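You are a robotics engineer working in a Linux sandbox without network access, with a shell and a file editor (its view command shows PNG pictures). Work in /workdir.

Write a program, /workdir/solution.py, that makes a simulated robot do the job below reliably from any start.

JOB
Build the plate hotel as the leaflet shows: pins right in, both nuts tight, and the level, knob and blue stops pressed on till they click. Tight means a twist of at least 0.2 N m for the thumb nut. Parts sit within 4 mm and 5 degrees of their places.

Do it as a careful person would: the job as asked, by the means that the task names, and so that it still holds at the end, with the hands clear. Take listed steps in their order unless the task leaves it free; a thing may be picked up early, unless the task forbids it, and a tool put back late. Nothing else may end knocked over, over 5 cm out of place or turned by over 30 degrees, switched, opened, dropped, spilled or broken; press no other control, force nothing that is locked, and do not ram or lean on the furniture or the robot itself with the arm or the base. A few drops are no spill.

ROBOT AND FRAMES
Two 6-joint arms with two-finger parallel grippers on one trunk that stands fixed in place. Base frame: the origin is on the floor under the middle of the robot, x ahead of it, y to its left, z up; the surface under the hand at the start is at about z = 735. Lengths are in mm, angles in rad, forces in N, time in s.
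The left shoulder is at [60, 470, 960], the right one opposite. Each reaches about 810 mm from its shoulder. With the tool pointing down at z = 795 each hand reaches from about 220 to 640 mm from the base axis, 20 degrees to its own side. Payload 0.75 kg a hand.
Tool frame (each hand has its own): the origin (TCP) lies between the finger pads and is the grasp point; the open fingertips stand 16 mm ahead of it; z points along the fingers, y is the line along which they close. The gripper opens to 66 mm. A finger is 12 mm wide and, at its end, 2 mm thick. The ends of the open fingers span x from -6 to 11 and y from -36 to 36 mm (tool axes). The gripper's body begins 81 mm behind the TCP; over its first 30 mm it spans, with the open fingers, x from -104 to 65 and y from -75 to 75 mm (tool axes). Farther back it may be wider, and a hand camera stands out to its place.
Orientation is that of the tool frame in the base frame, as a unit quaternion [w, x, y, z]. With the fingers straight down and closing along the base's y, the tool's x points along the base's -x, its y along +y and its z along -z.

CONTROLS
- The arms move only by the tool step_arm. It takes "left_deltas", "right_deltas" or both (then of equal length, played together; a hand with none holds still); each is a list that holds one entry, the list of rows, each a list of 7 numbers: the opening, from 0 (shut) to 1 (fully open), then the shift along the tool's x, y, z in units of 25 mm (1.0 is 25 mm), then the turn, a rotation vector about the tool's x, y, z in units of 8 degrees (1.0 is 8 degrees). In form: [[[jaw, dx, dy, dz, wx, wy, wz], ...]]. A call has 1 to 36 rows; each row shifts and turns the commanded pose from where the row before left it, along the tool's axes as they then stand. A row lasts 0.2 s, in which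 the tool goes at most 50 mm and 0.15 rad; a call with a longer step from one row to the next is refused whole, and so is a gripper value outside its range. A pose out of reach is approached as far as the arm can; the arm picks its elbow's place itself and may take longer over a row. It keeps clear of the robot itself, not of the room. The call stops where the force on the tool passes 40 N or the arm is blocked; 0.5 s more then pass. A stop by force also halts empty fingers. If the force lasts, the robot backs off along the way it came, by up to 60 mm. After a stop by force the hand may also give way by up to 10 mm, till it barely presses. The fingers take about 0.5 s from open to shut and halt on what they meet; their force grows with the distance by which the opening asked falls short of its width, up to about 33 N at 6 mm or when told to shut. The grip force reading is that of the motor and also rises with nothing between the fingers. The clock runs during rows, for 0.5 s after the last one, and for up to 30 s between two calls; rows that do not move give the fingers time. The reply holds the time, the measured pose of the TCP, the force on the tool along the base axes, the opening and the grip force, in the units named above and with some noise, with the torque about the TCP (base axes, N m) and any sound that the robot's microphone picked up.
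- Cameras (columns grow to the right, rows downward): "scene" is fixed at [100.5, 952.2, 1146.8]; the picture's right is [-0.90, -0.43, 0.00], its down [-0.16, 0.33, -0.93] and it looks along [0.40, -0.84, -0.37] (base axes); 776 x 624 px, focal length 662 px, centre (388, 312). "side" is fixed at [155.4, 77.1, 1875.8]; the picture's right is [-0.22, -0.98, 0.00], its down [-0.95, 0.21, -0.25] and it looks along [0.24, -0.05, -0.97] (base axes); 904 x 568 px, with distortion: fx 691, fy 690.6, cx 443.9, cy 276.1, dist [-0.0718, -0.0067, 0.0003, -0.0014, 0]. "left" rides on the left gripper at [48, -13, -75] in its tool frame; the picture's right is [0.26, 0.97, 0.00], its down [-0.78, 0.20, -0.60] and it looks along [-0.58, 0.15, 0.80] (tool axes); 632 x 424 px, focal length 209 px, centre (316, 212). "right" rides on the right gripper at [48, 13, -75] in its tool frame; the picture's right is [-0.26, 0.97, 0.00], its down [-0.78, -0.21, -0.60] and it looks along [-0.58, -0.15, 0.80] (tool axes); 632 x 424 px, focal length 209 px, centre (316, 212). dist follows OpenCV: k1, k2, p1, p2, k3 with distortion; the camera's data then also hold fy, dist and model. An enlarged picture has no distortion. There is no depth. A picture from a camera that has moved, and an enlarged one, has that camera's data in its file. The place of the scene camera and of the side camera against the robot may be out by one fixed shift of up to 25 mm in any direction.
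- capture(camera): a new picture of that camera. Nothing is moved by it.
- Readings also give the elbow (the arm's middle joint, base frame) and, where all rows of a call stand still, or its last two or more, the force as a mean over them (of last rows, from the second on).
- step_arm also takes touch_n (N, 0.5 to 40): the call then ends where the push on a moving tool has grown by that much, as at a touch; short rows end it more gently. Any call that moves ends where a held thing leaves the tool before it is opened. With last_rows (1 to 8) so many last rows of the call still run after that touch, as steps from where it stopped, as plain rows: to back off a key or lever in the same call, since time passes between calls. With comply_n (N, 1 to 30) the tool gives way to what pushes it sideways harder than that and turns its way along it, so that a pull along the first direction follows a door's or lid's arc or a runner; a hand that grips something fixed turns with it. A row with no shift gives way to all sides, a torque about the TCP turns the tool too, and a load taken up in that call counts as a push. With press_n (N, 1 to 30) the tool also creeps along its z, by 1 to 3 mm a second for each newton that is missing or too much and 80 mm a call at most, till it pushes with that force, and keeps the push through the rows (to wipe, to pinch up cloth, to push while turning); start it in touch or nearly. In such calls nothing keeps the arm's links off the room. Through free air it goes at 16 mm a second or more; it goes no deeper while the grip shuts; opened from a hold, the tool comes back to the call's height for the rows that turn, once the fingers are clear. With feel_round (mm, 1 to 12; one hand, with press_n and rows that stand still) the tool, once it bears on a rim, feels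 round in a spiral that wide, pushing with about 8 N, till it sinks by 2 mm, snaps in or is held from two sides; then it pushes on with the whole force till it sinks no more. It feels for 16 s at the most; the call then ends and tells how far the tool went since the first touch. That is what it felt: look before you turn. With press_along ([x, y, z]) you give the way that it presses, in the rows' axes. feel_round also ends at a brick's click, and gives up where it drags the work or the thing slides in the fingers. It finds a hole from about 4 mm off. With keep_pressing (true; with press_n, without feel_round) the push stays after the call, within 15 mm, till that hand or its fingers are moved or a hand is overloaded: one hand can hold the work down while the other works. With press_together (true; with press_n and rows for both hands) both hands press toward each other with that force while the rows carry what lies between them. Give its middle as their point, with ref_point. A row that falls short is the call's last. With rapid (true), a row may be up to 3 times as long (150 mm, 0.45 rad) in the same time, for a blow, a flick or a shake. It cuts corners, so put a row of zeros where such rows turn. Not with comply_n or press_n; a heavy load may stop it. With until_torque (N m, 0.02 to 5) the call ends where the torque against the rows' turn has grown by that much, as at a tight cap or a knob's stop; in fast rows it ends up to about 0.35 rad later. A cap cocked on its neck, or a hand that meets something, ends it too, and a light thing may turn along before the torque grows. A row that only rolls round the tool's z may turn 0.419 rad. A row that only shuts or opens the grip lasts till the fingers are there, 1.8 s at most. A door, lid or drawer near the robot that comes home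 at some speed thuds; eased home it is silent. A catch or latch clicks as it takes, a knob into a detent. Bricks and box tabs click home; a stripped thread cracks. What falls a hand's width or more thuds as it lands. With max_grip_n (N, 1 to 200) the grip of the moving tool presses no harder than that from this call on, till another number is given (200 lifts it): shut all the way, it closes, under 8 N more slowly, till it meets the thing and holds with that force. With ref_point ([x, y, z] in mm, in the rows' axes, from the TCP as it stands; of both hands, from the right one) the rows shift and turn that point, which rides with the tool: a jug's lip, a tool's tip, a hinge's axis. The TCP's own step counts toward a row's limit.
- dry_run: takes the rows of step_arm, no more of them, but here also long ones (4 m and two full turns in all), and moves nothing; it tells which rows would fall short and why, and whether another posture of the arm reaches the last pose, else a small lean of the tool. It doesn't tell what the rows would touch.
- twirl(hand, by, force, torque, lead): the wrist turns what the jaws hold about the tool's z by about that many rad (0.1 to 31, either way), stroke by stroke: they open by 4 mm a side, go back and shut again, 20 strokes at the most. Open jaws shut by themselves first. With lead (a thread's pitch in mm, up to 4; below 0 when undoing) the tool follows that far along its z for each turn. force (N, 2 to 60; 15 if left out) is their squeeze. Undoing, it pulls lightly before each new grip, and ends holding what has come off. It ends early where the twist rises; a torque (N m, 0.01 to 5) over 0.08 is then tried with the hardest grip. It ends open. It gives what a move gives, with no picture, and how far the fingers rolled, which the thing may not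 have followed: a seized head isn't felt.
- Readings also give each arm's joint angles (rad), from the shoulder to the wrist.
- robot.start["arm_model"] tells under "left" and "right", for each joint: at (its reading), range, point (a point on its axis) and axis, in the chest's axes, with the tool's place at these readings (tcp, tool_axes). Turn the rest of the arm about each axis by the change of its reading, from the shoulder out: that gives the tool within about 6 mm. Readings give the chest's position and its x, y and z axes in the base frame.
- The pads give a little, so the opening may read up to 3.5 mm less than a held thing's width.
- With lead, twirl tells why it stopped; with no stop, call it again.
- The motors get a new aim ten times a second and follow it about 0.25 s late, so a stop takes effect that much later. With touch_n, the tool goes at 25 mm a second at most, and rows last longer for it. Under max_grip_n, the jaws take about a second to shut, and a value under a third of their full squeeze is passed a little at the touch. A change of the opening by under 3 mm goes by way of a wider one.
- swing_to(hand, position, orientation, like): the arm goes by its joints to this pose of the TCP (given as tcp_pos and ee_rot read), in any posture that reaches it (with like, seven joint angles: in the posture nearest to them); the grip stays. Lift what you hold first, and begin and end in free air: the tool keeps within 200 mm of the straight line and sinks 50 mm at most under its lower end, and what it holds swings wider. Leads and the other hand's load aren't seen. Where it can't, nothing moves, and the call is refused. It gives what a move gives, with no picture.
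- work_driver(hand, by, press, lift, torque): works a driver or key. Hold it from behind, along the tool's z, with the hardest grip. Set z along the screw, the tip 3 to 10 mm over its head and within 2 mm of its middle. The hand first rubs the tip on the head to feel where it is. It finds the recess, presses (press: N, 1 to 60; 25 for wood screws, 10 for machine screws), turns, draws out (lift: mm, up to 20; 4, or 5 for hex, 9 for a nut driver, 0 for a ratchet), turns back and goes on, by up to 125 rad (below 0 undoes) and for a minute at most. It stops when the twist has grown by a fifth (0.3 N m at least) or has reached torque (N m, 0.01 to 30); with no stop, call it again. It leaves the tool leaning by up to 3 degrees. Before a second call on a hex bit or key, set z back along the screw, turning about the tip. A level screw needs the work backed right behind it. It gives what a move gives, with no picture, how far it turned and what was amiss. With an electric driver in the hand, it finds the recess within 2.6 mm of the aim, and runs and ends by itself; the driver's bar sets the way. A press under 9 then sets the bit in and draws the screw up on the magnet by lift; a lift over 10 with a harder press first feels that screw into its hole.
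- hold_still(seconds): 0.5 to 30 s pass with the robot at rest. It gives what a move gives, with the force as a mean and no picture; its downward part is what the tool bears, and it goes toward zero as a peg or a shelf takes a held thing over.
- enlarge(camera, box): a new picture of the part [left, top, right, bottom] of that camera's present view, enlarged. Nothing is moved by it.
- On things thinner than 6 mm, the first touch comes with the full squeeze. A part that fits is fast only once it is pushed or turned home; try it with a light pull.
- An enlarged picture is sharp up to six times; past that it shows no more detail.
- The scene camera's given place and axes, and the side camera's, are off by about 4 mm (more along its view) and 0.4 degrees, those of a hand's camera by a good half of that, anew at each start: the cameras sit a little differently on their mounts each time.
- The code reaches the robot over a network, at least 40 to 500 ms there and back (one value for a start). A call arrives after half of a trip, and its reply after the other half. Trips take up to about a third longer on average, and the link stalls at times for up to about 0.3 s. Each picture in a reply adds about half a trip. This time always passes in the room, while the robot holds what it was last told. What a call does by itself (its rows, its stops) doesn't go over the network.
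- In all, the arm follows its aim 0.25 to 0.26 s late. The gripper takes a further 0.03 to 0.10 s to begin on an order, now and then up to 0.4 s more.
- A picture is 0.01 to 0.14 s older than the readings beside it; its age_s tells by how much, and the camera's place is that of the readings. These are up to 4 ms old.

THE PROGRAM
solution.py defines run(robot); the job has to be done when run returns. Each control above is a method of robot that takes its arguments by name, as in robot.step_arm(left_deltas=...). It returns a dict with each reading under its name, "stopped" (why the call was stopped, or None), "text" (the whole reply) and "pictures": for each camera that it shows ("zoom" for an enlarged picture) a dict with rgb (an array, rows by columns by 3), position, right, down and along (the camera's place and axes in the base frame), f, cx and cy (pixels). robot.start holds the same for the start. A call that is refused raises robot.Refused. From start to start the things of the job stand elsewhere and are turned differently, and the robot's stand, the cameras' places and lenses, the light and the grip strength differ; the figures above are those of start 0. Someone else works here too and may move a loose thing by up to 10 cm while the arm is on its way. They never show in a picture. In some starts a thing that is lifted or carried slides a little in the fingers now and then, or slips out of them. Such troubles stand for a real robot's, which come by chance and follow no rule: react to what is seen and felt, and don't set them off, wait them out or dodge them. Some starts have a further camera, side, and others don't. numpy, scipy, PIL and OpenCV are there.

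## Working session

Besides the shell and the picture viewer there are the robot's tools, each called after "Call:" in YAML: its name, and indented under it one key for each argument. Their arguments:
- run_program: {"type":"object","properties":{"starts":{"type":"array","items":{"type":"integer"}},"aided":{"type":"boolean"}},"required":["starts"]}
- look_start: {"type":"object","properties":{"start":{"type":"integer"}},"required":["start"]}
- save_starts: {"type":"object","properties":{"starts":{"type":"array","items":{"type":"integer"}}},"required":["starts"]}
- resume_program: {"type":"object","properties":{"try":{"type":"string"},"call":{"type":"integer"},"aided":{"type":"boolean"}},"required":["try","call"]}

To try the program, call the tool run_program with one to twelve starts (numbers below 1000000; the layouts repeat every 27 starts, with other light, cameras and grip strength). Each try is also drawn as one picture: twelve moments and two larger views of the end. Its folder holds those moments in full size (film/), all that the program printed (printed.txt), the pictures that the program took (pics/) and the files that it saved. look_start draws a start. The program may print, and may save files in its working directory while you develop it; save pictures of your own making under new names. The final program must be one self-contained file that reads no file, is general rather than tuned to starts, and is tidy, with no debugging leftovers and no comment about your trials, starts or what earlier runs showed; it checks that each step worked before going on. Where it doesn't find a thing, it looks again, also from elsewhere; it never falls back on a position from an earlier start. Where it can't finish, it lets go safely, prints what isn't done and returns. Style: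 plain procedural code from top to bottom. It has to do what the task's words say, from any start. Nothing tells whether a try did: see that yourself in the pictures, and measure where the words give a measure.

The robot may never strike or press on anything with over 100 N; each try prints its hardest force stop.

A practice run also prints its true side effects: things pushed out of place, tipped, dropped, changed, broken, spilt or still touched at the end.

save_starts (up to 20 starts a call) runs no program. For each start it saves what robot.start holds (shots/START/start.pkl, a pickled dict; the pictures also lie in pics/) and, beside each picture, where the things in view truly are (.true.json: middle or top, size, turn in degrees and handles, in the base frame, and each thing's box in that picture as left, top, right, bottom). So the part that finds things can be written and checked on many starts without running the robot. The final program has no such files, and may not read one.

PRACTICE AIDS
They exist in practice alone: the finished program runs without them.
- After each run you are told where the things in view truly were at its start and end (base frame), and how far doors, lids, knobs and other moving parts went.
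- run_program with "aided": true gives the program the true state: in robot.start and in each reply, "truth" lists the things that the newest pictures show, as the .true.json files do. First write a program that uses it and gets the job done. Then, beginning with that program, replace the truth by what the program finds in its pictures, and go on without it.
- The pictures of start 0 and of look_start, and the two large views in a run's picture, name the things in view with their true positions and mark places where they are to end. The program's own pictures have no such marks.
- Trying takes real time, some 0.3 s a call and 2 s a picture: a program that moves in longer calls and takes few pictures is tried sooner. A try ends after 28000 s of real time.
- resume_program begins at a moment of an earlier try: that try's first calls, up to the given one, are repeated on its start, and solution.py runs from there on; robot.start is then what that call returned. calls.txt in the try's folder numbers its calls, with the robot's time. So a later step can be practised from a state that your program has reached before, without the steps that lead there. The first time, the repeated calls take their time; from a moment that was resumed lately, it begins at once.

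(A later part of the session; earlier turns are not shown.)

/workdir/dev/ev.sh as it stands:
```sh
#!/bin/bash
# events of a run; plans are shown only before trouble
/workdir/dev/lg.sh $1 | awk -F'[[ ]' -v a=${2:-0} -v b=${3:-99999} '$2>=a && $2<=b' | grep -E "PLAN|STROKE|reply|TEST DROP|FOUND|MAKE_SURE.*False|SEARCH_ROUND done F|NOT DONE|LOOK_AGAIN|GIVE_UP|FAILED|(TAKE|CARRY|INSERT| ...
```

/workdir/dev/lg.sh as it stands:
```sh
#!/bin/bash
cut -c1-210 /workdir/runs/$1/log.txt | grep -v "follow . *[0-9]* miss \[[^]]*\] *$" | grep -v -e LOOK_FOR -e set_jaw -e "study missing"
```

Call:
run_program:
  starts: [118,119,120,121,122,123,124,125]

```text
start 118: the program ran to its end; ended at 1704 s after 1016 calls; force stops 0; side effects: none; picture: runs/046_start118/film.png
truly, at the start (base frame, mm): hotel foot middle [455.0, -30.0, 762.0], turned -90.0 degrees; slotted upright middle [474.0, 270.0, 747.0], turned 4.0 degrees; locking pin middle [259.0, 128.0, 743.0], turned -87.0 degrees; plate nest middle [320.0, 214.0, 755.0], turned -90.0 degrees; plate nest middle [304.0, 407.0, 755.0], turned 178.0 degrees; slotted upright middle [494.0, -319.0, 747.0], turned -177.0 degrees; locking pin middle [284.0, -197.0, 743.0], turned -117.0 degrees; plate nest middle [328.0, -296.0, 755.0], turned -95.0 degrees; plate nest middle [333.0, -487.0, 755.0], turned 22.0 degrees; tie bar middle [273.0, -16.0, 746.0], turned -104.0 degrees; target post middle [761.0, -331.0, 764.0], turned -50.0 degrees; camera target middle [576.0, -485.0, 771.0], turned 23.0 degrees; thumb nut middle [621.0, 56.0, 744.0], turned 81.0 degrees; plate stop middle [538.0, 257.0, 744.0], turned -8.0 degrees; plate stop middle [543.0, 318.0, 744.0], turned -113.0 degrees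; thumb nut middle [599.0, -91.0, 744.0], turned 32.0 degrees
truly, at the end (base frame, mm): hotel foot middle [399.0, -29.0, 762.0], turned -93.0 degrees; slotted upright middle [471.0, 26.0, 853.0], turned -94.0 degrees; locking pin middle [462.0, 27.0, 768.0], turned -95.0 degrees; plate nest middle [383.0, 31.0, 886.0], turned -93.0 degrees; plate nest middle [384.0, 32.0, 816.0], turned -94.0 degrees; slotted upright middle [464.0, -93.0, 853.0], turned -94.0 degrees; locking pin middle [455.0, -92.0, 768.0], turned -93.0 degrees; plate nest middle [376.0, -88.0, 886.0], turned -94.0 degrees; plate nest middle [377.0, -88.0, 816.0], turned -94.0 degrees; tie bar middle [470.0, -33.0, 945.0], turned -93.0 degrees; target post middle [331.0, -163.0, 778.0], turned -94.0 degrees; camera target middle [331.0, -164.0, 823.0], turned 86.0 degrees; thumb nut middle [474.0, 26.0, 953.0], turned 32.0 degrees; plate stop middle [310.0, 37.0, 833.0], turned 149.0 degrees; plate stop middle [308.0, 36.0, 903.0], turned 69.0 degrees; thumb nut middle [467.0, -93.0, 953.0], turned -15.0 degrees
calls 1016 t 1704 built 19

start 119: the program ran to its end; ended at 1870 s after 1157 calls; force stops 0; side effects: none; picture: runs/046_start119/film.png
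truly, at the start (base frame, mm): hotel foot middle [595.0, -73.0, 762.0], turned 1.0 degrees; slotted upright middle [471.0, 286.0, 747.0], turned -2.0 degrees; locking pin middle [356.0, 186.0, 743.0], turned -122.0 degrees; plate nest middle [438.0, 95.0, 755.0], turned -90.0 degrees; plate nest middle [334.0, 337.0, 755.0], turned -26.0 degrees; slotted upright middle [493.0, -332.0, 747.0], turned -174.0 degrees; locking pin middle [261.0, -181.0, 743.0], turned -88.0 degrees; plate nest middle [331.0, -280.0, 755.0], turned -93.0 degrees; plate nest middle [314.0, -455.0, 755.0], turned -2.0 degrees; tie bar middle [289.0, -56.0, 746.0], turned 52.0 degrees; target post middle [541.0, -499.0, 764.0], turned 96.0 degrees; camera target middle [450.0, -517.0, 771.0], turned 10.0 degrees; thumb nut middle [616.0, 124.0, 744.0], turned 24.0 degrees; plate stop middle [560.0, 192.0, 744.0], turned 42.0 degrees; plate stop middle [605.0, 183.0, 744.0], turned 179.0 degrees; thumb nut middle [608.0, -252.0, 744.0], turned -131.0 degrees
truly, at the end (base frame, mm): hotel foot middle [435.0, -38.0, 762.0], turned -88.0 degrees; slotted upright middle [501.0, 24.0, 853.0], turned -88.0 degrees; locking pin middle [492.0, 24.0, 768.0], turned -87.0 degrees; plate nest middle [413.0, 21.0, 886.0], turned -88.0 degrees; plate nest middle [414.0, 21.0, 816.0], turned -88.0 degrees; slotted upright middle [506.0, -95.0, 853.0], turned -88.0 degrees; locking pin middle [496.0, -97.0, 768.0], turned -84.0 degrees; plate nest middle [417.0, -99.0, 886.0], turned -88.0 degrees; plate nest middle [418.0, -98.0, 816.0], turned -88.0 degrees; tie bar middle [506.0, -36.0, 945.0], turned -87.0 degrees; target post middle [380.0, -178.0, 778.0], turned 92.0 degrees; camera target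 middle [380.0, -178.0, 823.0], turned 92.0 degrees; thumb nut middle [504.0, 24.0, 953.0], turned -4.0 degrees; plate stop middle [339.0, 19.0, 833.0], turned -87.0 degrees; plate stop middle [338.0, 18.0, 903.0], turned 134.0 degrees; thumb nut middle [509.0, -95.0, 953.0], turned -163.0 degrees
calls 1157 t 1870 built 19

start 120: the program ran to its end; ended at 1737 s after 1139 calls; force stops 0; side effects: none; picture: runs/046_start120/film.png
truly, at the start (base frame, mm): hotel foot middle [455.0, -30.0, 762.0], turned -90.0 degrees; slotted upright middle [479.0, 314.0, 747.0], turned -5.0 degrees; locking pin middle [305.0, 98.0, 743.0], turned -104.0 degrees; plate nest middle [338.0, 230.0, 755.0], turned -88.0 degrees; plate nest middle [326.0, 394.0, 755.0], turned -41.0 degrees; slotted upright middle [481.0, -322.0, 747.0], turned 178.0 degrees; locking pin middle [275.0, -133.0, 743.0], turned -90.0 degrees; plate nest middle [351.0, -269.0, 755.0], turned -87.0 degrees; plate nest middle [292.0, -430.0, 755.0], turned 178.0 degrees; tie bar middle [263.0, -19.0, 746.0], turned -85.0 degrees; target post middle [402.0, -420.0, 764.0], turned 155.0 degrees; camera target middle [647.0, -467.0, 771.0], turned 5.0 degrees; thumb nut middle [615.0, 111.0, 744.0], turned 113.0 degrees; plate stop middle [567.0, 212.0, 744.0], turned -19.0 degrees; plate stop middle [617.0, 322.0, 744.0], turned -51.0 degrees; thumb nut middle [669.0, -188.0, 744.0], turned 73.0 degrees
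truly, at the end (base frame, mm): hotel foot middle [455.0, -30.0, 762.0], turned -90.0 degrees; slotted upright middle [524.0, 30.0, 853.0], turned -90.0 degrees; locking pin middle [514.0, 30.0, 768.0], turned -92.0 degrees; plate nest middle [435.0, 29.0, 886.0], turned -90.0 degrees; plate nest middle [437.0, 30.0, 816.0], turned -90.0 degrees; slotted upright middle [524.0, -90.0, 853.0], turned -90.0 degrees; locking pin middle [515.0, -89.0, 768.0], turned -91.0 degrees; plate nest middle [435.0, -90.0, 886.0], turned -90.0 degrees; plate nest middle [437.0, -90.0, 816.0], turned -90.0 degrees; tie bar middle [526.0, -30.0, 945.0], turned -90.0 degrees; target post middle [395.0, -168.0, 778.0], turned -90.0 degrees; camera target middle [395.0, -168.0, 823.0], turned 90.0 degrees; thumb nut middle [527.0, 30.0, 953.0], turned 71.0 degrees; plate stop middle [362.0, 30.0, 833.0], turned 175.0 degrees; plate stop middle [360.0, 29.0, 903.0], turned 111.0 degrees; thumb nut middle [527.0, -90.0, 953.0], turned 27.0 degrees
calls 1139 t 1737 built 19

start 121: the program ran to its end; ended at 1553 s after 986 calls; force stops 0; side effects: none; picture: runs/046_start121/film.png
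truly, at the start (base frame, mm): hotel foot middle [455.0, -30.0, 762.0], turned -90.0 degrees; slotted upright middle [501.0, 277.0, 747.0], turned 10.0 degrees; locking pin middle [296.0, 100.0, 743.0], turned -89.0 degrees; plate nest middle [312.0, 215.0, 755.0], turned 79.0 degrees; plate nest middle [339.0, 386.0, 755.0], turned -47.0 degrees; slotted upright middle [483.0, -388.0, 747.0], turned 180.0 degrees; locking pin middle [296.0, -177.0, 743.0], turned -82.0 degrees; plate nest middle [332.0, -298.0, 755.0], turned -114.0 degrees; plate nest middle [323.0, -457.0, 755.0], turned -100.0 degrees; tie bar middle [296.0, -55.0, 746.0], turned -75.0 degrees; target post middle [573.0, -535.0, 764.0], turned 76.0 degrees; camera target middle [502.0, -530.0, 771.0], turned -11.0 degrees; thumb nut middle [604.0, 128.0, 744.0], turned -158.0 degrees; plate stop middle [633.0, 217.0, 744.0], turned 95.0 degrees; plate stop middle [675.0, 237.0, 744.0], turned 164.0 degrees; thumb nut middle [610.0, -100.0, 744.0], turned -125.0 degrees
truly, at the end (base frame, mm): hotel foot middle [455.0, -30.0, 762.0], turned -90.0 degrees; slotted upright middle [524.0, 30.0, 853.0], turned -90.0 degrees; locking pin middle [514.0, 30.0, 768.0], turned -89.0 degrees; plate nest middle [437.0, 29.0, 816.0], turned -90.0 degrees; plate nest middle [436.0, 30.0, 886.0], turned -90.0 degrees; slotted upright middle [524.0, -90.0, 853.0], turned -90.0 degrees; locking pin middle [515.0, -89.0, 768.0], turned -92.0 degrees; plate nest middle [437.0, -90.0, 816.0], turned -90.0 degrees; plate nest middle [436.0, -89.0, 886.0], turned -90.0 degrees; tie bar middle [527.0, -31.0, 945.0], turned -90.0 degrees; target post middle [395.0, -168.0, 778.0], turned -90.0 degrees; camera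 target middle [395.0, -167.0, 823.0], turned 90.0 degrees; thumb nut middle [527.0, 30.0, 953.0], turned -176.0 degrees; plate stop middle [362.0, 29.0, 833.0], turned 156.0 degrees; plate stop middle [361.0, 30.0, 903.0], turned 107.0 degrees; thumb nut middle [527.0, -90.0, 953.0], turned 151.0 degrees
calls 986 t 1553 built 19

start 122: the program ran to its end; ended at 1691 s after 1043 calls; force stops 0; side effects: none; picture: runs/046_start122/film.png
truly, at the start (base frame, mm): hotel foot middle [455.0, -80.0, 762.0], turned -90.0 degrees; slotted upright middle [473.0, 219.0, 747.0], turned 0.0 degrees; locking pin middle [261.0, 58.0, 743.0], turned -122.0 degrees; plate nest middle [325.0, 150.0, 755.0], turned -91.0 degrees; plate nest middle [446.0, 433.0, 755.0], turned -96.0 degrees; slotted upright middle [539.0, -388.0, 747.0], turned -178.0 degrees; locking pin middle [298.0, -213.0, 743.0], turned -88.0 degrees; plate nest middle [349.0, -336.0, 755.0], turned -82.0 degrees; plate nest middle [368.0, -545.0, 755.0], turned -139.0 degrees; tie bar middle [276.0, -99.0, 746.0], turned 112.0 degrees; target post middle [511.0, -563.0, 764.0], turned 118.0 degrees; camera target middle [693.0, -514.0, 771.0], turned 37.0 degrees; thumb nut middle [530.0, 167.0, 744.0], turned 107.0 degrees; plate stop middle [617.0, 128.0, 744.0], turned 28.0 degrees; plate stop middle [579.0, 183.0, 744.0], turned -168.0 degrees; thumb nut middle [602.0, -123.0, 744.0], turned -129.0 degrees
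truly, at the end (base frame, mm): hotel foot middle [455.0, -80.0, 762.0], turned -90.0 degrees; slotted upright middle [524.0, -21.0, 853.0], turned -90.0 degrees; locking pin middle [514.0, -21.0, 768.0], turned -88.0 degrees; plate nest middle [437.0, -21.0, 816.0], turned -90.0 degrees; plate nest middle [435.0, -21.0, 886.0], turned -90.0 degrees; slotted upright middle [524.0, -140.0, 853.0], turned -90.0 degrees; locking pin middle [515.0, -140.0, 768.0], turned -89.0 degrees; plate nest middle [435.0, -140.0, 886.0], turned -90.0 degrees; plate nest middle [437.0, -139.0, 816.0], turned -90.0 degrees; tie bar middle [527.0, -81.0, 945.0], turned 90.0 degrees; target post middle [395.0, -218.0, 778.0], turned 90.0 degrees; camera target middle [395.0, -218.0, 823.0], turned 90.0 degrees; thumb nut middle [527.0, -21.0, 953.0], turned 118.0 degrees; plate stop middle [360.0, -21.0, 903.0], turned -16.0 degrees; plate stop middle [362.0, -21.0, 833.0], turned 86.0 degrees; thumb nut middle [527.0, -140.0, 953.0], turned 162.0 degrees
calls 1043 t 1690 built 19

start 123: the program ran to its end; ended at 2042 s after 1448 calls; force stops 0; side effects: none; picture: runs/046_start123/film.png
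truly, at the start (base frame, mm): hotel foot middle [624.0, -98.0, 762.0], turned 172.0 degrees; slotted upright middle [470.0, 298.0, 747.0], turned -1.0 degrees; locking pin middle [404.0, 108.0, 743.0], turned -81.0 degrees; plate nest middle [323.0, 198.0, 755.0], turned -93.0 degrees; plate nest middle [335.0, 442.0, 755.0], turned -28.0 degrees; slotted upright middle [506.0, -342.0, 747.0], turned -175.0 degrees; locking pin middle [282.0, -183.0, 743.0], turned -129.0 degrees; plate nest middle [317.0, -300.0, 755.0], turned -90.0 degrees; plate nest middle [366.0, -469.0, 755.0], turned -153.0 degrees; tie bar middle [378.0, -25.0, 746.0], turned -94.0 degrees; target post middle [715.0, -456.0, 764.0], turned -68.0 degrees; camera target middle [497.0, -496.0, 771.0], turned 2.0 degrees; thumb nut middle [563.0, 187.0, 744.0], turned 81.0 degrees; plate stop middle [546.0, 92.0, 744.0], turned -157.0 degrees; plate stop middle [615.0, 300.0, 744.0], turned -24.0 degrees; thumb nut middle [610.0, -251.0, 744.0], turned -112.0 degrees
truly, at the end (base frame, mm): hotel foot middle [447.0, -31.0, 762.0], turned -94.0 degrees; slotted upright middle [519.0, 24.0, 853.0], turned -94.0 degrees; locking pin middle [510.0, 24.0, 768.0], turned -92.0 degrees; plate nest middle [432.0, 30.0, 816.0], turned -94.0 degrees; plate nest middle [431.0, 30.0, 886.0], turned -94.0 degrees; slotted upright middle [512.0, -95.0, 853.0], turned -94.0 degrees; locking pin middle [503.0, -94.0, 768.0], turned -93.0 degrees; plate nest middle [424.0, -89.0, 886.0], turned -94.0 degrees; plate nest middle [425.0, -90.0, 816.0], turned -94.0 degrees; tie bar middle [519.0, -36.0, 945.0], turned -92.0 degrees; target post middle [379.0, -165.0, 778.0], turned 86.0 degrees; camera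 target middle [379.0, -165.0, 823.0], turned 86.0 degrees; thumb nut middle [522.0, 24.0, 953.0], turned 67.0 degrees; plate stop middle [356.0, 35.0, 903.0], turned 155.0 degrees; plate stop middle [358.0, 35.0, 833.0], turned -71.0 degrees; thumb nut middle [515.0, -95.0, 953.0], turned -122.0 degrees
calls 1448 t 2042 built 19

start 124: the program ran to its end; ended at 1570 s after 1012 calls; force stops 0; side effects: none; picture: runs/046_start124/film.png
truly, at the start (base frame, mm): hotel foot middle [405.0, -80.0, 762.0], turned -90.0 degrees; slotted upright middle [469.0, 222.0, 747.0], turned 6.0 degrees; locking pin middle [209.0, 67.0, 743.0], turned -90.0 degrees; plate nest middle [294.0, 154.0, 755.0], turned -91.0 degrees; plate nest middle [297.0, 335.0, 755.0], turned -93.0 degrees; slotted upright middle [478.0, -380.0, 747.0], turned -169.0 degrees; locking pin middle [232.0, -225.0, 743.0], turned -110.0 degrees; plate nest middle [278.0, -330.0, 755.0], turned -106.0 degrees; plate nest middle [293.0, -519.0, 755.0], turned -4.0 degrees; tie bar middle [243.0, -77.0, 746.0], turned -97.0 degrees; target post middle [383.0, -538.0, 764.0], turned -77.0 degrees; camera target middle [509.0, -538.0, 771.0], turned 18.0 degrees; thumb nut middle [545.0, 100.0, 744.0], turned 23.0 degrees; plate stop middle [546.0, 196.0, 744.0], turned 159.0 degrees; plate stop middle [554.0, 290.0, 744.0], turned 46.0 degrees; thumb nut middle [569.0, -240.0, 744.0], turned -127.0 degrees
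truly, at the end (base frame, mm): hotel foot middle [405.0, -80.0, 762.0], turned -90.0 degrees; slotted upright middle [474.0, -20.0, 853.0], turned -90.0 degrees; locking pin middle [464.0, -21.0, 768.0], turned -90.0 degrees; plate nest middle [385.0, -20.0, 886.0], turned -90.0 degrees; plate nest middle [387.0, -20.0, 816.0], turned -90.0 degrees; slotted upright middle [474.0, -140.0, 853.0], turned -90.0 degrees; locking pin middle [464.0, -140.0, 768.0], turned -90.0 degrees; plate nest middle [385.0, -140.0, 886.0], turned -90.0 degrees; plate nest middle [387.0, -140.0, 816.0], turned -90.0 degrees; tie bar middle [477.0, -81.0, 945.0], turned 90.0 degrees; target post middle [345.0, -218.0, 778.0], turned 89.0 degrees; camera target middle [345.0, -218.0, 823.0], turned 89.0 degrees; thumb nut middle [477.0, -20.0, 953.0], turned 42.0 degrees; plate stop middle [312.0, -20.0, 833.0], turned -67.0 degrees; plate stop middle [310.0, -20.0, 903.0], turned -29.0 degrees; thumb nut middle [477.0, -140.0, 953.0], turned -146.0 degrees
calls 1012 t 1570 built 19

start 125: the program ran to its end; ended at 2133 s after 1118 calls; force stops 0; side effects: none; picture: runs/046_start125/film.png
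truly, at the start (base frame, mm): hotel foot middle [455.0, -30.0, 762.0], turned -90.0 degrees; slotted upright middle [484.0, 303.0, 747.0], turned 3.0 degrees; locking pin middle [282.0, 99.0, 743.0], turned -118.0 degrees; plate nest middle [323.0, 244.0, 755.0], turned -104.0 degrees; plate nest middle [346.0, 387.0, 755.0], turned -88.0 degrees; slotted upright middle [475.0, -376.0, 747.0], turned -180.0 degrees; locking pin middle [258.0, -186.0, 743.0], turned -88.0 degrees; plate nest middle [331.0, -278.0, 755.0], turned -84.0 degrees; plate nest middle [289.0, -488.0, 755.0], turned -28.0 degrees; tie bar middle [272.0, -48.0, 746.0], turned 69.0 degrees; target post middle [655.0, -415.0, 764.0], turned 159.0 degrees; camera target middle [570.0, -507.0, 771.0], turned 27.0 degrees; thumb nut middle [554.0, 199.0, 744.0], turned 137.0 degrees; plate stop middle [612.0, 239.0, 744.0], turned -39.0 degrees; plate stop middle [572.0, 285.0, 744.0], turned 130.0 degrees; thumb nut middle [678.0, -209.0, 744.0], turned 133.0 degrees
truly, at the end (base frame, mm): hotel foot middle [456.0, -30.0, 762.0], turned -90.0 degrees; slotted upright middle [524.0, 30.0, 853.0], turned -90.0 degrees; locking pin middle [515.0, 29.0, 768.0], turned -88.0 degrees; plate nest middle [437.0, 29.0, 816.0], turned -90.0 degrees; plate nest middle [436.0, 29.0, 886.0], turned -90.0 degrees; slotted upright middle [525.0, -90.0, 853.0], turned -90.0 degrees; locking pin middle [515.0, -91.0, 768.0], turned -87.0 degrees; plate nest middle [436.0, -90.0, 886.0], turned -90.0 degrees; plate nest middle [437.0, -89.0, 816.0], turned -90.0 degrees; tie bar middle [527.0, -30.0, 945.0], turned -89.0 degrees; target post middle [396.0, -168.0, 778.0], turned -90.0 degrees; camera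 target middle [395.0, -169.0, 823.0], turned 90.0 degrees; thumb nut middle [527.0, 30.0, 953.0], turned 166.0 degrees; plate stop middle [361.0, 29.0, 903.0], turned -84.0 degrees; plate stop middle [362.0, 29.0, 833.0], turned -76.0 degrees; thumb nut middle [528.0, -90.0, 953.0], turned 113.0 degrees
calls 1118 t 2132 built 19
```

```bash
cd /workdir; for s in 118 119 120 121 122 123 124 125; do echo "== $s"; bash dev/ev.sh 046_start$s | cut -c1-150 | head -24; done
```

```text
== 118
  ok 32:ASID 55:ASID 78:ASID 100:ASID 121:ASID 167:upri 198:upri 229:pin@ 262:pin@ 295:bar@ 328:nut@ 359:left 467:nut@ 508:righ 598:knob 661:nest 691:
984 PLAN target@[583 -487] right -> [334 -166 793] t 0.1
     1016 CHECKPOINT 1016 end
  ok
== 119
  ok 32:ASID 55:ASID 78:ASID
102 PLAN ASIDE pin@[264 -180] right -> [435 -434 743] t 0.0
     144 reply ['stopped in row 14 (right hand): the held thing left the tool']
  ok 200:upri 230:upri 260:pin@ 282:pin@ 315:pin@ 337:pin@ 368:bar@ 390:bar@ 433:nut@ 464:righ 556:nut@ 588:left 709:knob 774:nest 804:nest 837:stop 8
1112 PLAN target@[453 -518] right -> [383 -178 793] t 0.1
     1157 CHECKPOINT 1157 end
  ok
== 120
  ok 32:upri 63:upri 95:pin@ 119:pin@ 152:pin@ 176:pin@
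238 PLAN bar@[264 -19] right -> [530 -33 934] t 2.6
     266 PUSH_HOME False
     299 PUSH_HOME False
  ok 335:nut@ 367:righ 459:nut@ 503:left 650:knob 711:nest 766:nest 795:stop 834:stop 865:nest
898 PLAN nest@[349 -271] right -> [437 -92 869] t 1.4
     908 reply ['heard: thud', 'stopped in row 9 (right hand): the held thing left the tool']
     908 travel FAILED
     908 CARRY False
     913 FOUND nest [351 -232 758] up [-0.1 -0 1 ] yaw -83
     916 FOUND nest [351 -231 757] up [-0.1 -0 1 ] yaw -83
     916 GIVE_UP None
  ok 916:nest 972:stop 1003:stop 1034:post 1064:leve
1104 PLAN target@[645 -471] right -> [395 -169 793] t 0.1
     1139 CHECKPOINT 1139 end
  ok
== 121
  ok 32:ASID
55 PLAN upright@[487 -384] right -> [531 -84 749] t 0.5
     66 FOUND upright [560 -403 747] up [-0 -0 1] yaw -175
     66 LOOK_AGAIN None
     66 TAKE False
  ok 66:upri 99:upri 130:pin@ 152:pin@ 184:pin@ 205:pin@ 236:bar@ 265:nut@ 297:left 418:nut@ 451:righ 552:knob 616:nest 644:nest 673:stop 705:stop 736
850 PLAN stop@[737 -207] right -> [362 -85 895] t 3.0
     855 glide FAILED
     859 TAKE False
  ok 859:stop 887:post 920:leve
951 PLAN target@[508 -525] right -> [398 -163 793] t 0.1
     986 CHECKPOINT 986 end
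  ok
== 122
  ok 32:ASID 57:upri 89:upri 121:pin@ 144:pin@ 173:pin@ 195:pin@
228 PLAN bar@[280 -100] right -> [534 -82 934] t 2.0
     239 reply ['stopped in row 1 (right hand): the held thing left the tool']
     239 CARRY False
     244 FOUND bar [271 -108 745] up [-0 -0 1] yaw -77
     247 FOUND bar [272 -108 745] up [-0 0 1] yaw 103
     247 GIVE_UP None
  ok 247:bar@ 290:nut@ 319:righ 406:nut@ 439:righ
579 PLAN knob@[620 297] left -> [535 -83 944] t 1.6
     631 glide FAILED
  ok 635:nest
667 PLAN nest@[330 150] left -> [440 -23 799] t 1.3
     688 INSERT False
     699 GIVE_UP None
  ok 699:nest 727:stop 755:stop
786 PLAN nest@[453 434] left -> [410 357 735] t 0.0
     798 reply ['stopped in row 1 (left hand): the held thing left the tool']
     798 CARRY False
     803 FOUND nest [453 427 755] up [0 0 1] yaw -104
     806 FOUND nest [453 427 755] up [-0 0 1] yaw -104
     806 GIVE_UP None
  ok 806:nest 835:nest 857:nest 885:stop 914:stop 942:post 973:leve
1012 PLAN target@[696 -518] right -> [400 -219 793] t 0.3
     1043 CHECKPOINT 1043 end
== 123
  ok 32:ASID 57:ASID 79:ASID 101:ASID
123 PLAN ASIDE stop@[551 92] left -> [637 157 735] t 0.2
     211 reply ['stopped in row 16 (left hand): the held thing left the tool']
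     227 FOUND foot [455 -34 762] up [0 0 1] yaw -154
     227 LOOK_AGAIN None
     242 reply ['stopped in row 14 (left hand): the held thing left the tool']
     266 reply ['stopped in row 13 (left hand): the held thing left the tool']
     290 reply ['stopped in row 12 (left hand): the held thing left the tool']
     301 LOOK_AGAIN None
     315 reply ['stopped in row 7 (left hand): the held thing left the tool']
     331 FOUND foot [441 -38 762] up [-0 0 1] yaw -118
     331 LOOK_AGAIN None
     348 reply ['stopped in row 11 (left hand): the held thing left the tool']
     371 reply ['stopped in row 5 (left hand): the held thing left the tool']
     382 LOOK_AGAIN None
  ok 382:upri 414:upri 446:pin@ 468:pin@ 502:pin@ 524:pin@ 556:bar@ 579:bar@ 610:nut@ 670:righ 762:nut@ 795:left
934 PLAN knob@[581 401] left -> [525 -36 945] t 0.6
     942 FOUND knob [553 348 749] up [-0 -0 1] yaw -4
     942 LOOK_AGAIN None
     942 TAKE False
  ok 942:knob 1004:nest 1044:nest 1086:stop 1115:stop 1144:nest 1185:nest 1235:stop 1298:stop 1328:post 1352:post 1385:leve
1415 PLAN target@[501 -497] right -> [383 -164 793] t 0.1
     1448 CHECKPOINT 1448 end
  ok
== 124
  ok 63:upri 92:upri 122:pin@ 144:pin@ 174:pin@ 196:pin@ 228:bar@ 249:bar@ 279:nut@ 309:righ 396:nut@ 427:righ 530:knob 595:nest 625:nest 647:nest 684
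911 PLAN post@[379 -539] right -> [342 -218 747] t 0.5
     921 TAKE False
  ok 921:post 952:leve
978 PLAN target@[506 -538] right -> [341 -218 792] t 0.1
     1012 CHECKPOINT 1012 end
  ok
== 125
  ok 105:upri 137:upri 170:pin@
192 PLAN pin@[494 -396] right -> [519 -92 769] t 1.9
     219 PUSH_HOME False
  ok 238:pin@ 262:pin@ 296:bar@ 318:bar@ 348:nut@ 389:righ 486:nut@ 539:left 681:knob 754:nest 786:nest 820:stop 847:stop 876:nest 908:nest 949:stop 9
1011 PLAN post@[656 -419] right -> [398 -168 748] t 0.5
     1039 PUSH_HOME False
  ok 1059:leve
1085 PLAN target@[569 -511] right -> [398 -168 792] t 0.1
     1118 CHECKPOINT 1118 end
  ok
```

View /workdir/runs/046_start123/film.png

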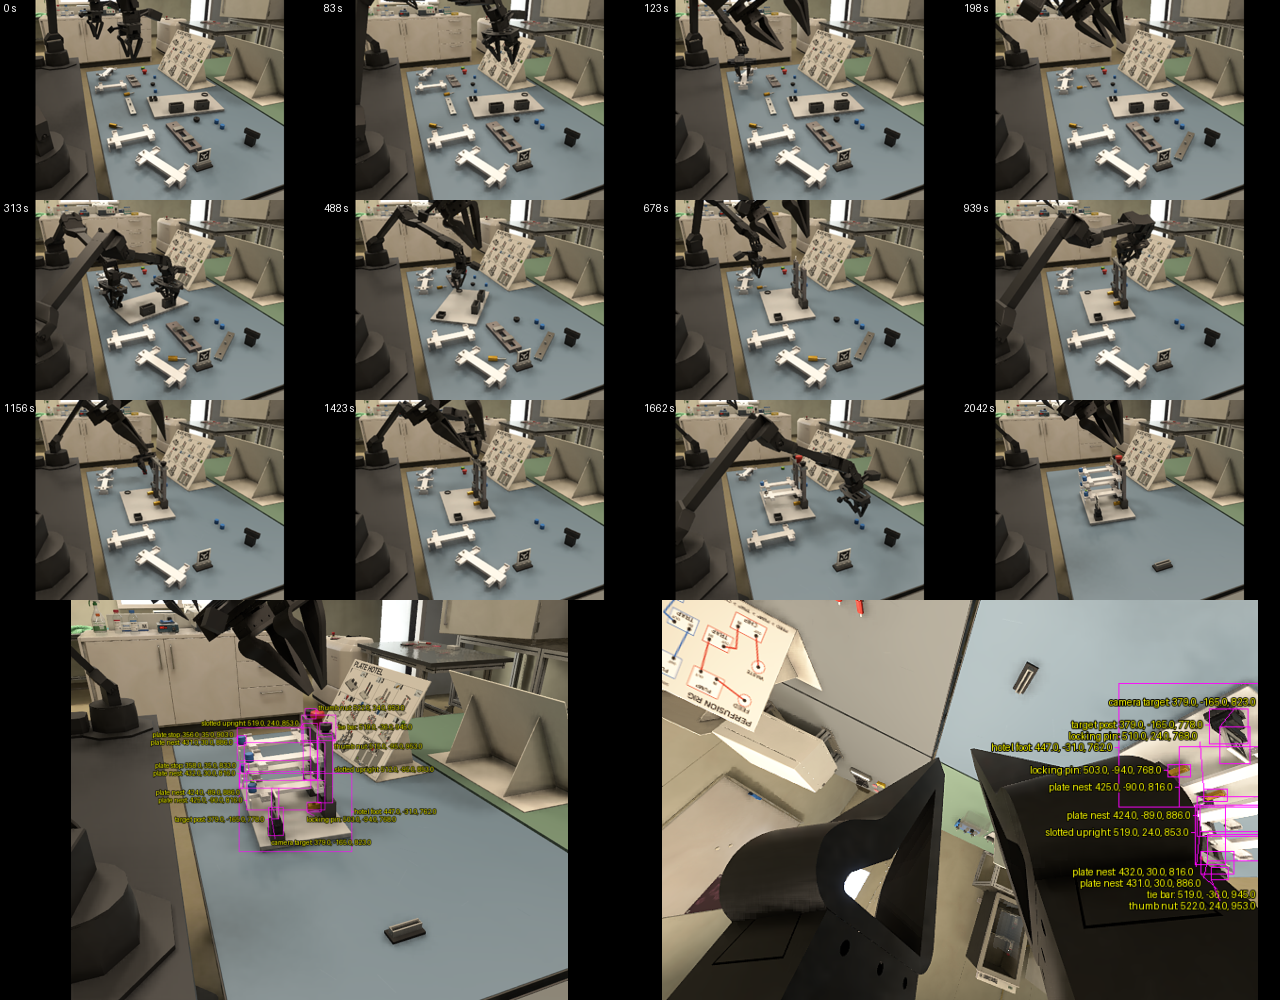

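Call:
run_program:
  starts: [126,127,128,129,130,131,132,133]

```text
start 126: the program ran to its end; ended at 1530 s after 974 calls; force stops 0; side effects: none; picture: runs/047_start126/film.png
truly, at the start (base frame, mm): hotel foot middle [405.0, 20.0, 762.0], turned -90.0 degrees; slotted upright middle [438.0, 316.0, 747.0], turned 5.0 degrees; locking pin middle [250.0, 141.0, 743.0], turned -107.0 degrees; plate nest middle [294.0, 258.0, 755.0], turned -84.0 degrees; plate nest middle [289.0, 427.0, 755.0], turned -177.0 degrees; slotted upright middle [424.0, -308.0, 747.0], turned -177.0 degrees; locking pin middle [242.0, -132.0, 743.0], turned -92.0 degrees; plate nest middle [283.0, -227.0, 755.0], turned -88.0 degrees; plate nest middle [284.0, -425.0, 755.0], turned 139.0 degrees; tie bar middle [245.0, -8.0, 746.0], turned -89.0 degrees; target post middle [677.0, -255.0, 764.0], turned 139.0 degrees; camera target middle [597.0, -318.0, 771.0], turned -7.0 degrees; thumb nut middle [509.0, 248.0, 744.0], turned -108.0 degrees; plate stop middle [559.0, 227.0, 744.0], turned -151.0 degrees; plate stop middle [515.0, 406.0, 744.0], turned -152.0 degrees; thumb nut middle [502.0, -193.0, 744.0], turned 145.0 degrees
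truly, at the end (base frame, mm): hotel foot middle [405.0, 20.0, 762.0], turned -90.0 degrees; slotted upright middle [474.0, 80.0, 853.0], turned -90.0 degrees; locking pin middle [465.0, 79.0, 768.0], turned -89.0 degrees; plate nest middle [386.0, 79.0, 886.0], turned -90.0 degrees; plate nest middle [387.0, 79.0, 816.0], turned -90.0 degrees; slotted upright middle [474.0, -40.0, 853.0], turned -90.0 degrees; locking pin middle [465.0, -39.0, 768.0], turned -92.0 degrees; plate nest middle [386.0, -40.0, 886.0], turned -90.0 degrees; plate nest middle [387.0, -40.0, 816.0], turned -90.0 degrees; tie bar middle [476.0, 20.0, 945.0], turned 90.0 degrees; target post middle [345.0, -118.0, 778.0], turned -90.0 degrees; camera target middle [345.0, -119.0, 823.0], turned 90.0 degrees; thumb nut middle [477.0, 80.0, 953.0], turned -38.0 degrees; plate stop middle [311.0, 79.0, 903.0], turned -136.0 degrees; plate stop middle [312.0, 79.0, 833.0], turned 141.0 degrees; thumb nut middle [477.0, -40.0, 953.0], turned 14.0 degrees
calls 974 t 1530 built 19

start 127: the program ran to its end; ended at 1851 s after 1181 calls; force stops 0; side effects: none; picture: runs/047_start127/film.png
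truly, at the start (base frame, mm): hotel foot middle [469.0, 8.0, 762.0], turned 172.0 degrees; slotted upright middle [433.0, 383.0, 747.0], turned -2.0 degrees; locking pin middle [280.0, 211.0, 743.0], turned -106.0 degrees; plate nest middle [282.0, 310.0, 755.0], turned -89.0 degrees; plate nest middle [283.0, 524.0, 755.0], turned 118.0 degrees; slotted upright middle [435.0, -239.0, 747.0], turned 180.0 degrees; locking pin middle [239.0, -65.0, 743.0], turned -80.0 degrees; plate nest middle [291.0, -177.0, 755.0], turned -91.0 degrees; plate nest middle [298.0, -347.0, 755.0], turned -66.0 degrees; tie bar middle [255.0, 60.0, 746.0], turned -95.0 degrees; target post middle [524.0, -453.0, 764.0], turned -113.0 degrees; camera target middle [577.0, -373.0, 771.0], turned 9.0 degrees; thumb nut middle [461.0, 217.0, 744.0], turned 66.0 degrees; plate stop middle [547.0, 206.0, 744.0], turned -146.0 degrees; plate stop middle [527.0, 311.0, 744.0], turned 19.0 degrees; thumb nut middle [515.0, -171.0, 744.0], turned -84.0 degrees
truly, at the end (base frame, mm): hotel foot middle [450.0, -26.0, 762.0], turned -92.0 degrees; slotted upright middle [520.0, 31.0, 853.0], turned -92.0 degrees; locking pin middle [511.0, 32.0, 768.0], turned -93.0 degrees; plate nest middle [432.0, 34.0, 886.0], turned -92.0 degrees; plate nest middle [433.0, 34.0, 816.0], turned -92.0 degrees; slotted upright middle [516.0, -88.0, 853.0], turned -92.0 degrees; locking pin middle [507.0, -89.0, 768.0], turned -90.0 degrees; plate nest middle [429.0, -86.0, 816.0], turned -92.0 degrees; plate nest middle [428.0, -85.0, 886.0], turned -92.0 degrees; tie bar middle [520.0, -29.0, 945.0], turned -92.0 degrees; target post middle [385.0, -162.0, 778.0], turned -92.0 degrees; camera target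 middle [385.0, -163.0, 823.0], turned 88.0 degrees; thumb nut middle [523.0, 31.0, 953.0], turned 146.0 degrees; plate stop middle [357.0, 37.0, 903.0], turned -174.0 degrees; plate stop middle [358.0, 36.0, 833.0], turned -35.0 degrees; thumb nut middle [519.0, -88.0, 953.0], turned 141.0 degrees
calls 1181 t 1851 built 19

start 128: the program ran to its end; ended at 2088 s after 1218 calls; force stops 0; side effects: none; picture: runs/047_start128/film.png
truly, at the start (base frame, mm): hotel foot middle [525.0, -15.0, 762.0], turned 92.0 degrees; slotted upright middle [482.0, 276.0, 747.0], turned -2.0 degrees; locking pin middle [349.0, 94.0, 743.0], turned -106.0 degrees; plate nest middle [346.0, 241.0, 755.0], turned -87.0 degrees; plate nest middle [341.0, 405.0, 755.0], turned 140.0 degrees; slotted upright middle [487.0, -327.0, 747.0], turned -180.0 degrees; locking pin middle [283.0, -176.0, 743.0], turned -84.0 degrees; plate nest middle [322.0, -259.0, 755.0], turned -89.0 degrees; plate nest middle [343.0, -404.0, 755.0], turned -108.0 degrees; tie bar middle [314.0, -66.0, 746.0], turned -58.0 degrees; target post middle [511.0, -529.0, 764.0], turned -48.0 degrees; camera target middle [648.0, -500.0, 771.0], turned -9.0 degrees; thumb nut middle [568.0, 206.0, 744.0], turned -85.0 degrees; plate stop middle [663.0, 90.0, 744.0], turned 130.0 degrees; plate stop middle [591.0, 268.0, 744.0], turned 166.0 degrees; thumb nut middle [713.0, -163.0, 744.0], turned -34.0 degrees
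truly, at the end (base frame, mm): hotel foot middle [446.0, -25.0, 762.0], turned -92.0 degrees; slotted upright middle [517.0, 32.0, 853.0], turned -92.0 degrees; locking pin middle [508.0, 32.0, 768.0], turned -91.0 degrees; plate nest middle [429.0, 36.0, 886.0], turned -92.0 degrees; plate nest middle [430.0, 35.0, 816.0], turned -92.0 degrees; slotted upright middle [513.0, -87.0, 853.0], turned -92.0 degrees; locking pin middle [504.0, -87.0, 768.0], turned -93.0 degrees; plate nest middle [426.0, -84.0, 816.0], turned -92.0 degrees; plate nest middle [425.0, -84.0, 886.0], turned -92.0 degrees; tie bar middle [518.0, -28.0, 945.0], turned -93.0 degrees; target post middle [382.0, -161.0, 778.0], turned -92.0 degrees; camera target middle [382.0, -161.0, 823.0], turned 88.0 degrees; thumb nut middle [520.0, 32.0, 953.0], turned 171.0 degrees; plate stop middle [354.0, 38.0, 903.0], turned 76.0 degrees; plate stop middle [355.0, 37.0, 833.0], turned -45.0 degrees; thumb nut middle [516.0, -87.0, 953.0], turned -28.0 degrees
calls 1218 t 2088 built 19

start 129: the program ran to its end; ended at 1661 s after 1041 calls; force stops 0; side effects: none; picture: runs/047_start129/film.png
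truly, at the start (base frame, mm): hotel foot middle [405.0, 20.0, 762.0], turned -90.0 degrees; slotted upright middle [435.0, 329.0, 747.0], turned 0.0 degrees; locking pin middle [212.0, 165.0, 743.0], turned -85.0 degrees; plate nest middle [296.0, 266.0, 755.0], turned -96.0 degrees; plate nest middle [301.0, 433.0, 755.0], turned -96.0 degrees; slotted upright middle [446.0, -274.0, 747.0], turned 178.0 degrees; locking pin middle [246.0, -75.0, 743.0], turned -87.0 degrees; plate nest middle [281.0, -223.0, 755.0], turned -84.0 degrees; plate nest middle [306.0, -355.0, 755.0], turned -86.0 degrees; tie bar middle [242.0, 38.0, 746.0], turned 71.0 degrees; target post middle [438.0, -466.0, 764.0], turned -75.0 degrees; camera target middle [590.0, -375.0, 771.0], turned -2.0 degrees; thumb nut middle [563.0, 85.0, 744.0], turned 106.0 degrees; plate stop middle [540.0, 193.0, 744.0], turned -147.0 degrees; plate stop middle [594.0, 280.0, 744.0], turned -81.0 degrees; thumb nut middle [652.0, -118.0, 744.0], turned -145.0 degrees
truly, at the end (base frame, mm): hotel foot middle [405.0, 20.0, 762.0], turned -90.0 degrees; slotted upright middle [474.0, 80.0, 853.0], turned -90.0 degrees; locking pin middle [465.0, 79.0, 768.0], turned -89.0 degrees; plate nest middle [385.0, 80.0, 886.0], turned -90.0 degrees; plate nest middle [387.0, 79.0, 816.0], turned -90.0 degrees; slotted upright middle [474.0, -40.0, 853.0], turned -90.0 degrees; locking pin middle [464.0, -39.0, 768.0], turned -92.0 degrees; plate nest middle [385.0, -39.0, 886.0], turned -90.0 degrees; plate nest middle [387.0, -40.0, 816.0], turned -90.0 degrees; tie bar middle [477.0, 20.0, 945.0], turned 91.0 degrees; target post middle [345.0, -118.0, 778.0], turned -90.0 degrees; camera target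 middle [346.0, -118.0, 823.0], turned 90.0 degrees; thumb nut middle [477.0, 80.0, 953.0], turned -135.0 degrees; plate stop middle [310.0, 80.0, 903.0], turned -74.0 degrees; plate stop middle [312.0, 79.0, 833.0], turned -112.0 degrees; thumb nut middle [477.0, -40.0, 953.0], turned -163.0 degrees
calls 1041 t 1661 built 19

start 130: the program ran to its end; ended at 1749 s after 1033 calls; force stops 0; side effects: none; picture: runs/047_start130/film.png
truly, at the start (base frame, mm): hotel foot middle [455.0, -30.0, 762.0], turned -90.0 degrees; slotted upright middle [504.0, 260.0, 747.0], turned 1.0 degrees; locking pin middle [283.0, 110.0, 743.0], turned -97.0 degrees; plate nest middle [330.0, 219.0, 755.0], turned -87.0 degrees; plate nest middle [344.0, 414.0, 755.0], turned -64.0 degrees; slotted upright middle [482.0, -325.0, 747.0], turned 175.0 degrees; locking pin middle [301.0, -133.0, 743.0], turned -88.0 degrees; plate nest middle [327.0, -268.0, 755.0], turned -94.0 degrees; plate nest middle [325.0, -433.0, 755.0], turned -100.0 degrees; tie bar middle [276.0, -22.0, 746.0], turned 66.0 degrees; target post middle [473.0, -543.0, 764.0], turned -98.0 degrees; camera target middle [634.0, -354.0, 771.0], turned -28.0 degrees; thumb nut middle [627.0, 69.0, 744.0], turned 171.0 degrees; plate stop middle [594.0, 214.0, 744.0], turned -152.0 degrees; plate stop middle [621.0, 343.0, 744.0], turned -33.0 degrees; thumb nut middle [576.0, -267.0, 744.0], turned 23.0 degrees
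truly, at the end (base frame, mm): hotel foot middle [455.0, -30.0, 762.0], turned -90.0 degrees; slotted upright middle [524.0, 30.0, 853.0], turned -90.0 degrees; locking pin middle [515.0, 29.0, 768.0], turned -88.0 degrees; plate nest middle [437.0, 30.0, 816.0], turned -90.0 degrees; plate nest middle [436.0, 29.0, 886.0], turned -90.0 degrees; slotted upright middle [524.0, -90.0, 853.0], turned -90.0 degrees; locking pin middle [515.0, -90.0, 768.0], turned -89.0 degrees; plate nest middle [437.0, -90.0, 816.0], turned -90.0 degrees; plate nest middle [435.0, -90.0, 886.0], turned -90.0 degrees; tie bar middle [527.0, -29.0, 945.0], turned -89.0 degrees; target post middle [395.0, -168.0, 778.0], turned -90.0 degrees; camera target middle [395.0, -167.0, 823.0], turned 90.0 degrees; thumb nut middle [527.0, 30.0, 953.0], turned 115.0 degrees; plate stop middle [361.0, 29.0, 903.0], turned 162.0 degrees; plate stop middle [362.0, 30.0, 833.0], turned -168.0 degrees; thumb nut middle [527.0, -90.0, 953.0], turned 20.0 degrees
calls 1033 t 1749 built 19

start 131: the program ran to its end; ended at 1513 s after 955 calls; force stops 0; side effects: none; picture: runs/047_start131/film.png
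truly, at the start (base frame, mm): hotel foot middle [455.0, -30.0, 762.0], turned -90.0 degrees; slotted upright middle [490.0, 260.0, 747.0], turned 7.0 degrees; locking pin middle [295.0, 109.0, 743.0], turned -95.0 degrees; plate nest middle [313.0, 221.0, 755.0], turned -89.0 degrees; plate nest middle [393.0, 437.0, 755.0], turned 85.0 degrees; slotted upright middle [531.0, -323.0, 747.0], turned 179.0 degrees; locking pin middle [304.0, -164.0, 743.0], turned -74.0 degrees; plate nest middle [342.0, -268.0, 755.0], turned -84.0 degrees; plate nest middle [379.0, -463.0, 755.0], turned 38.0 degrees; tie bar middle [295.0, -46.0, 746.0], turned -71.0 degrees; target post middle [665.0, -456.0, 764.0], turned 25.0 degrees; camera target middle [529.0, -472.0, 771.0], turned 7.0 degrees; thumb nut middle [582.0, 185.0, 744.0], turned -60.0 degrees; plate stop middle [629.0, 219.0, 744.0], turned -150.0 degrees; plate stop middle [560.0, 245.0, 744.0], turned 7.0 degrees; thumb nut middle [659.0, -173.0, 744.0], turned 68.0 degrees
truly, at the end (base frame, mm): hotel foot middle [455.0, -30.0, 762.0], turned -90.0 degrees; slotted upright middle [524.0, 30.0, 853.0], turned -90.0 degrees; locking pin middle [514.0, 29.0, 768.0], turned -89.0 degrees; plate nest middle [435.0, 30.0, 886.0], turned -90.0 degrees; plate nest middle [437.0, 29.0, 816.0], turned -90.0 degrees; slotted upright middle [524.0, -90.0, 853.0], turned -90.0 degrees; locking pin middle [514.0, -90.0, 768.0], turned -89.0 degrees; plate nest middle [435.0, -90.0, 886.0], turned -90.0 degrees; plate nest middle [437.0, -89.0, 816.0], turned -90.0 degrees; tie bar middle [526.0, -30.0, 945.0], turned -90.0 degrees; target post middle [395.0, -168.0, 778.0], turned 90.0 degrees; camera target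 middle [395.0, -167.0, 823.0], turned 90.0 degrees; thumb nut middle [527.0, 30.0, 953.0], turned -69.0 degrees; plate stop middle [360.0, 30.0, 903.0], turned 180.0 degrees; plate stop middle [362.0, 29.0, 833.0], turned -112.0 degrees; thumb nut middle [527.0, -90.0, 953.0], turned 26.0 degrees
calls 955 t 1513 built 19

start 132: the program ran to its end; ended at 1669 s after 912 calls; force stops 0; side effects: none; picture: runs/047_start132/film.png
truly, at the start (base frame, mm): hotel foot middle [405.0, 20.0, 762.0], turned -90.0 degrees; slotted upright middle [435.0, 329.0, 747.0], turned 0.0 degrees; locking pin middle [324.0, 227.0, 743.0], turned -64.0 degrees; plate nest middle [300.0, 319.0, 755.0], turned -86.0 degrees; plate nest middle [295.0, 496.0, 755.0], turned -18.0 degrees; slotted upright middle [418.0, -299.0, 747.0], turned -180.0 degrees; locking pin middle [223.0, -161.0, 743.0], turned -91.0 degrees; plate nest middle [278.0, -277.0, 755.0], turned 83.0 degrees; plate nest middle [280.0, -471.0, 755.0], turned 22.0 degrees; tie bar middle [228.0, 24.0, 746.0], turned -68.0 degrees; target post middle [477.0, -456.0, 764.0], turned -58.0 degrees; camera target middle [533.0, -357.0, 771.0], turned 34.0 degrees; thumb nut middle [546.0, 215.0, 744.0], turned -85.0 degrees; plate stop middle [542.0, 268.0, 744.0], turned -32.0 degrees; plate stop middle [547.0, 354.0, 744.0], turned 9.0 degrees; thumb nut middle [617.0, -155.0, 744.0], turned -123.0 degrees
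truly, at the end (base frame, mm): hotel foot middle [405.0, 20.0, 762.0], turned -90.0 degrees; slotted upright middle [474.0, 80.0, 853.0], turned -90.0 degrees; locking pin middle [465.0, 79.0, 768.0], turned -89.0 degrees; plate nest middle [385.0, 79.0, 886.0], turned -90.0 degrees; plate nest middle [387.0, 79.0, 816.0], turned -90.0 degrees; slotted upright middle [474.0, -40.0, 853.0], turned -90.0 degrees; locking pin middle [464.0, -40.0, 768.0], turned -90.0 degrees; plate nest middle [387.0, -40.0, 816.0], turned -90.0 degrees; plate nest middle [385.0, -40.0, 886.0], turned -90.0 degrees; tie bar middle [477.0, 19.0, 945.0], turned -90.0 degrees; target post middle [345.0, -118.0, 778.0], turned -90.0 degrees; camera target middle [345.0, -118.0, 823.0], turned 90.0 degrees; thumb nut middle [477.0, 80.0, 953.0], turned -159.0 degrees; plate stop middle [310.0, 79.0, 903.0], turned -46.0 degrees; plate stop middle [312.0, 79.0, 833.0], turned -27.0 degrees; thumb nut middle [477.0, -40.0, 953.0], turned -136.0 degrees
calls 912 t 1669 built 19

start 133: the program ran to its end; ended at 284 s after 150 calls; force stops 0; side effects: none; picture: runs/047_start133/film.png
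truly, at the start (base frame, mm): hotel foot middle [455.0, -30.0, 762.0], turned -90.0 degrees; slotted upright middle [478.0, 299.0, 747.0], turned 6.0 degrees; locking pin middle [297.0, 132.0, 743.0], turned -113.0 degrees; plate nest middle [325.0, 225.0, 755.0], turned -90.0 degrees; plate nest middle [319.0, 346.0, 755.0], turned -82.0 degrees; slotted upright middle [485.0, -339.0, 747.0], turned 180.0 degrees; locking pin middle [276.0, -203.0, 743.0], turned -90.0 degrees; plate nest middle [692.0, -156.0, 755.0], turned 159.0 degrees; plate nest middle [344.0, -418.0, 755.0], turned -90.0 degrees; tie bar middle [260.0, -5.0, 746.0], turned 103.0 degrees; target post middle [403.0, -268.0, 764.0], turned 104.0 degrees; camera target middle [569.0, -469.0, 771.0], turned -5.0 degrees; thumb nut middle [591.0, 172.0, 744.0], turned 129.0 degrees; plate stop middle [638.0, 222.0, 744.0], turned -72.0 degrees; plate stop middle [629.0, 291.0, 744.0], turned -56.0 degrees; thumb nut middle [554.0, -258.0, 744.0], turned 77.0 degrees
truly, at the end (base frame, mm): hotel foot middle [455.0, -30.0, 762.0], turned -90.0 degrees; slotted upright middle [594.0, -1.0, 760.0], turned -40.0 degrees; locking pin middle [297.0, 132.0, 743.0], turned -113.0 degrees; plate nest middle [325.0, 225.0, 755.0], turned -90.0 degrees; plate nest middle [319.0, 346.0, 755.0], turned -82.0 degrees; slotted upright middle [525.0, -90.0, 853.0], turned -90.0 degrees; locking pin middle [276.0, -203.0, 743.0], turned -90.0 degrees; plate nest middle [692.0, -156.0, 755.0], turned 159.0 degrees; plate nest middle [344.0, -418.0, 755.0], turned -90.0 degrees; tie bar middle [260.0, -5.0, 746.0], turned 103.0 degrees; target post middle [403.0, -268.0, 764.0], turned 104.0 degrees;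 camera target middle [569.0, -469.0, 771.0], turned -5.0 degrees; thumb nut middle [591.0, 172.0, 744.0], turned 129.0 degrees; plate stop middle [638.0, 222.0, 744.0], turned -72.0 degrees; plate stop middle [629.0, 291.0, 744.0], turned -56.0 degrees; thumb nut middle [554.0, -258.0, 744.0], turned 77.0 degrees
Not done: uprights and the steps after it.
calls 150 t 284 built 1
```

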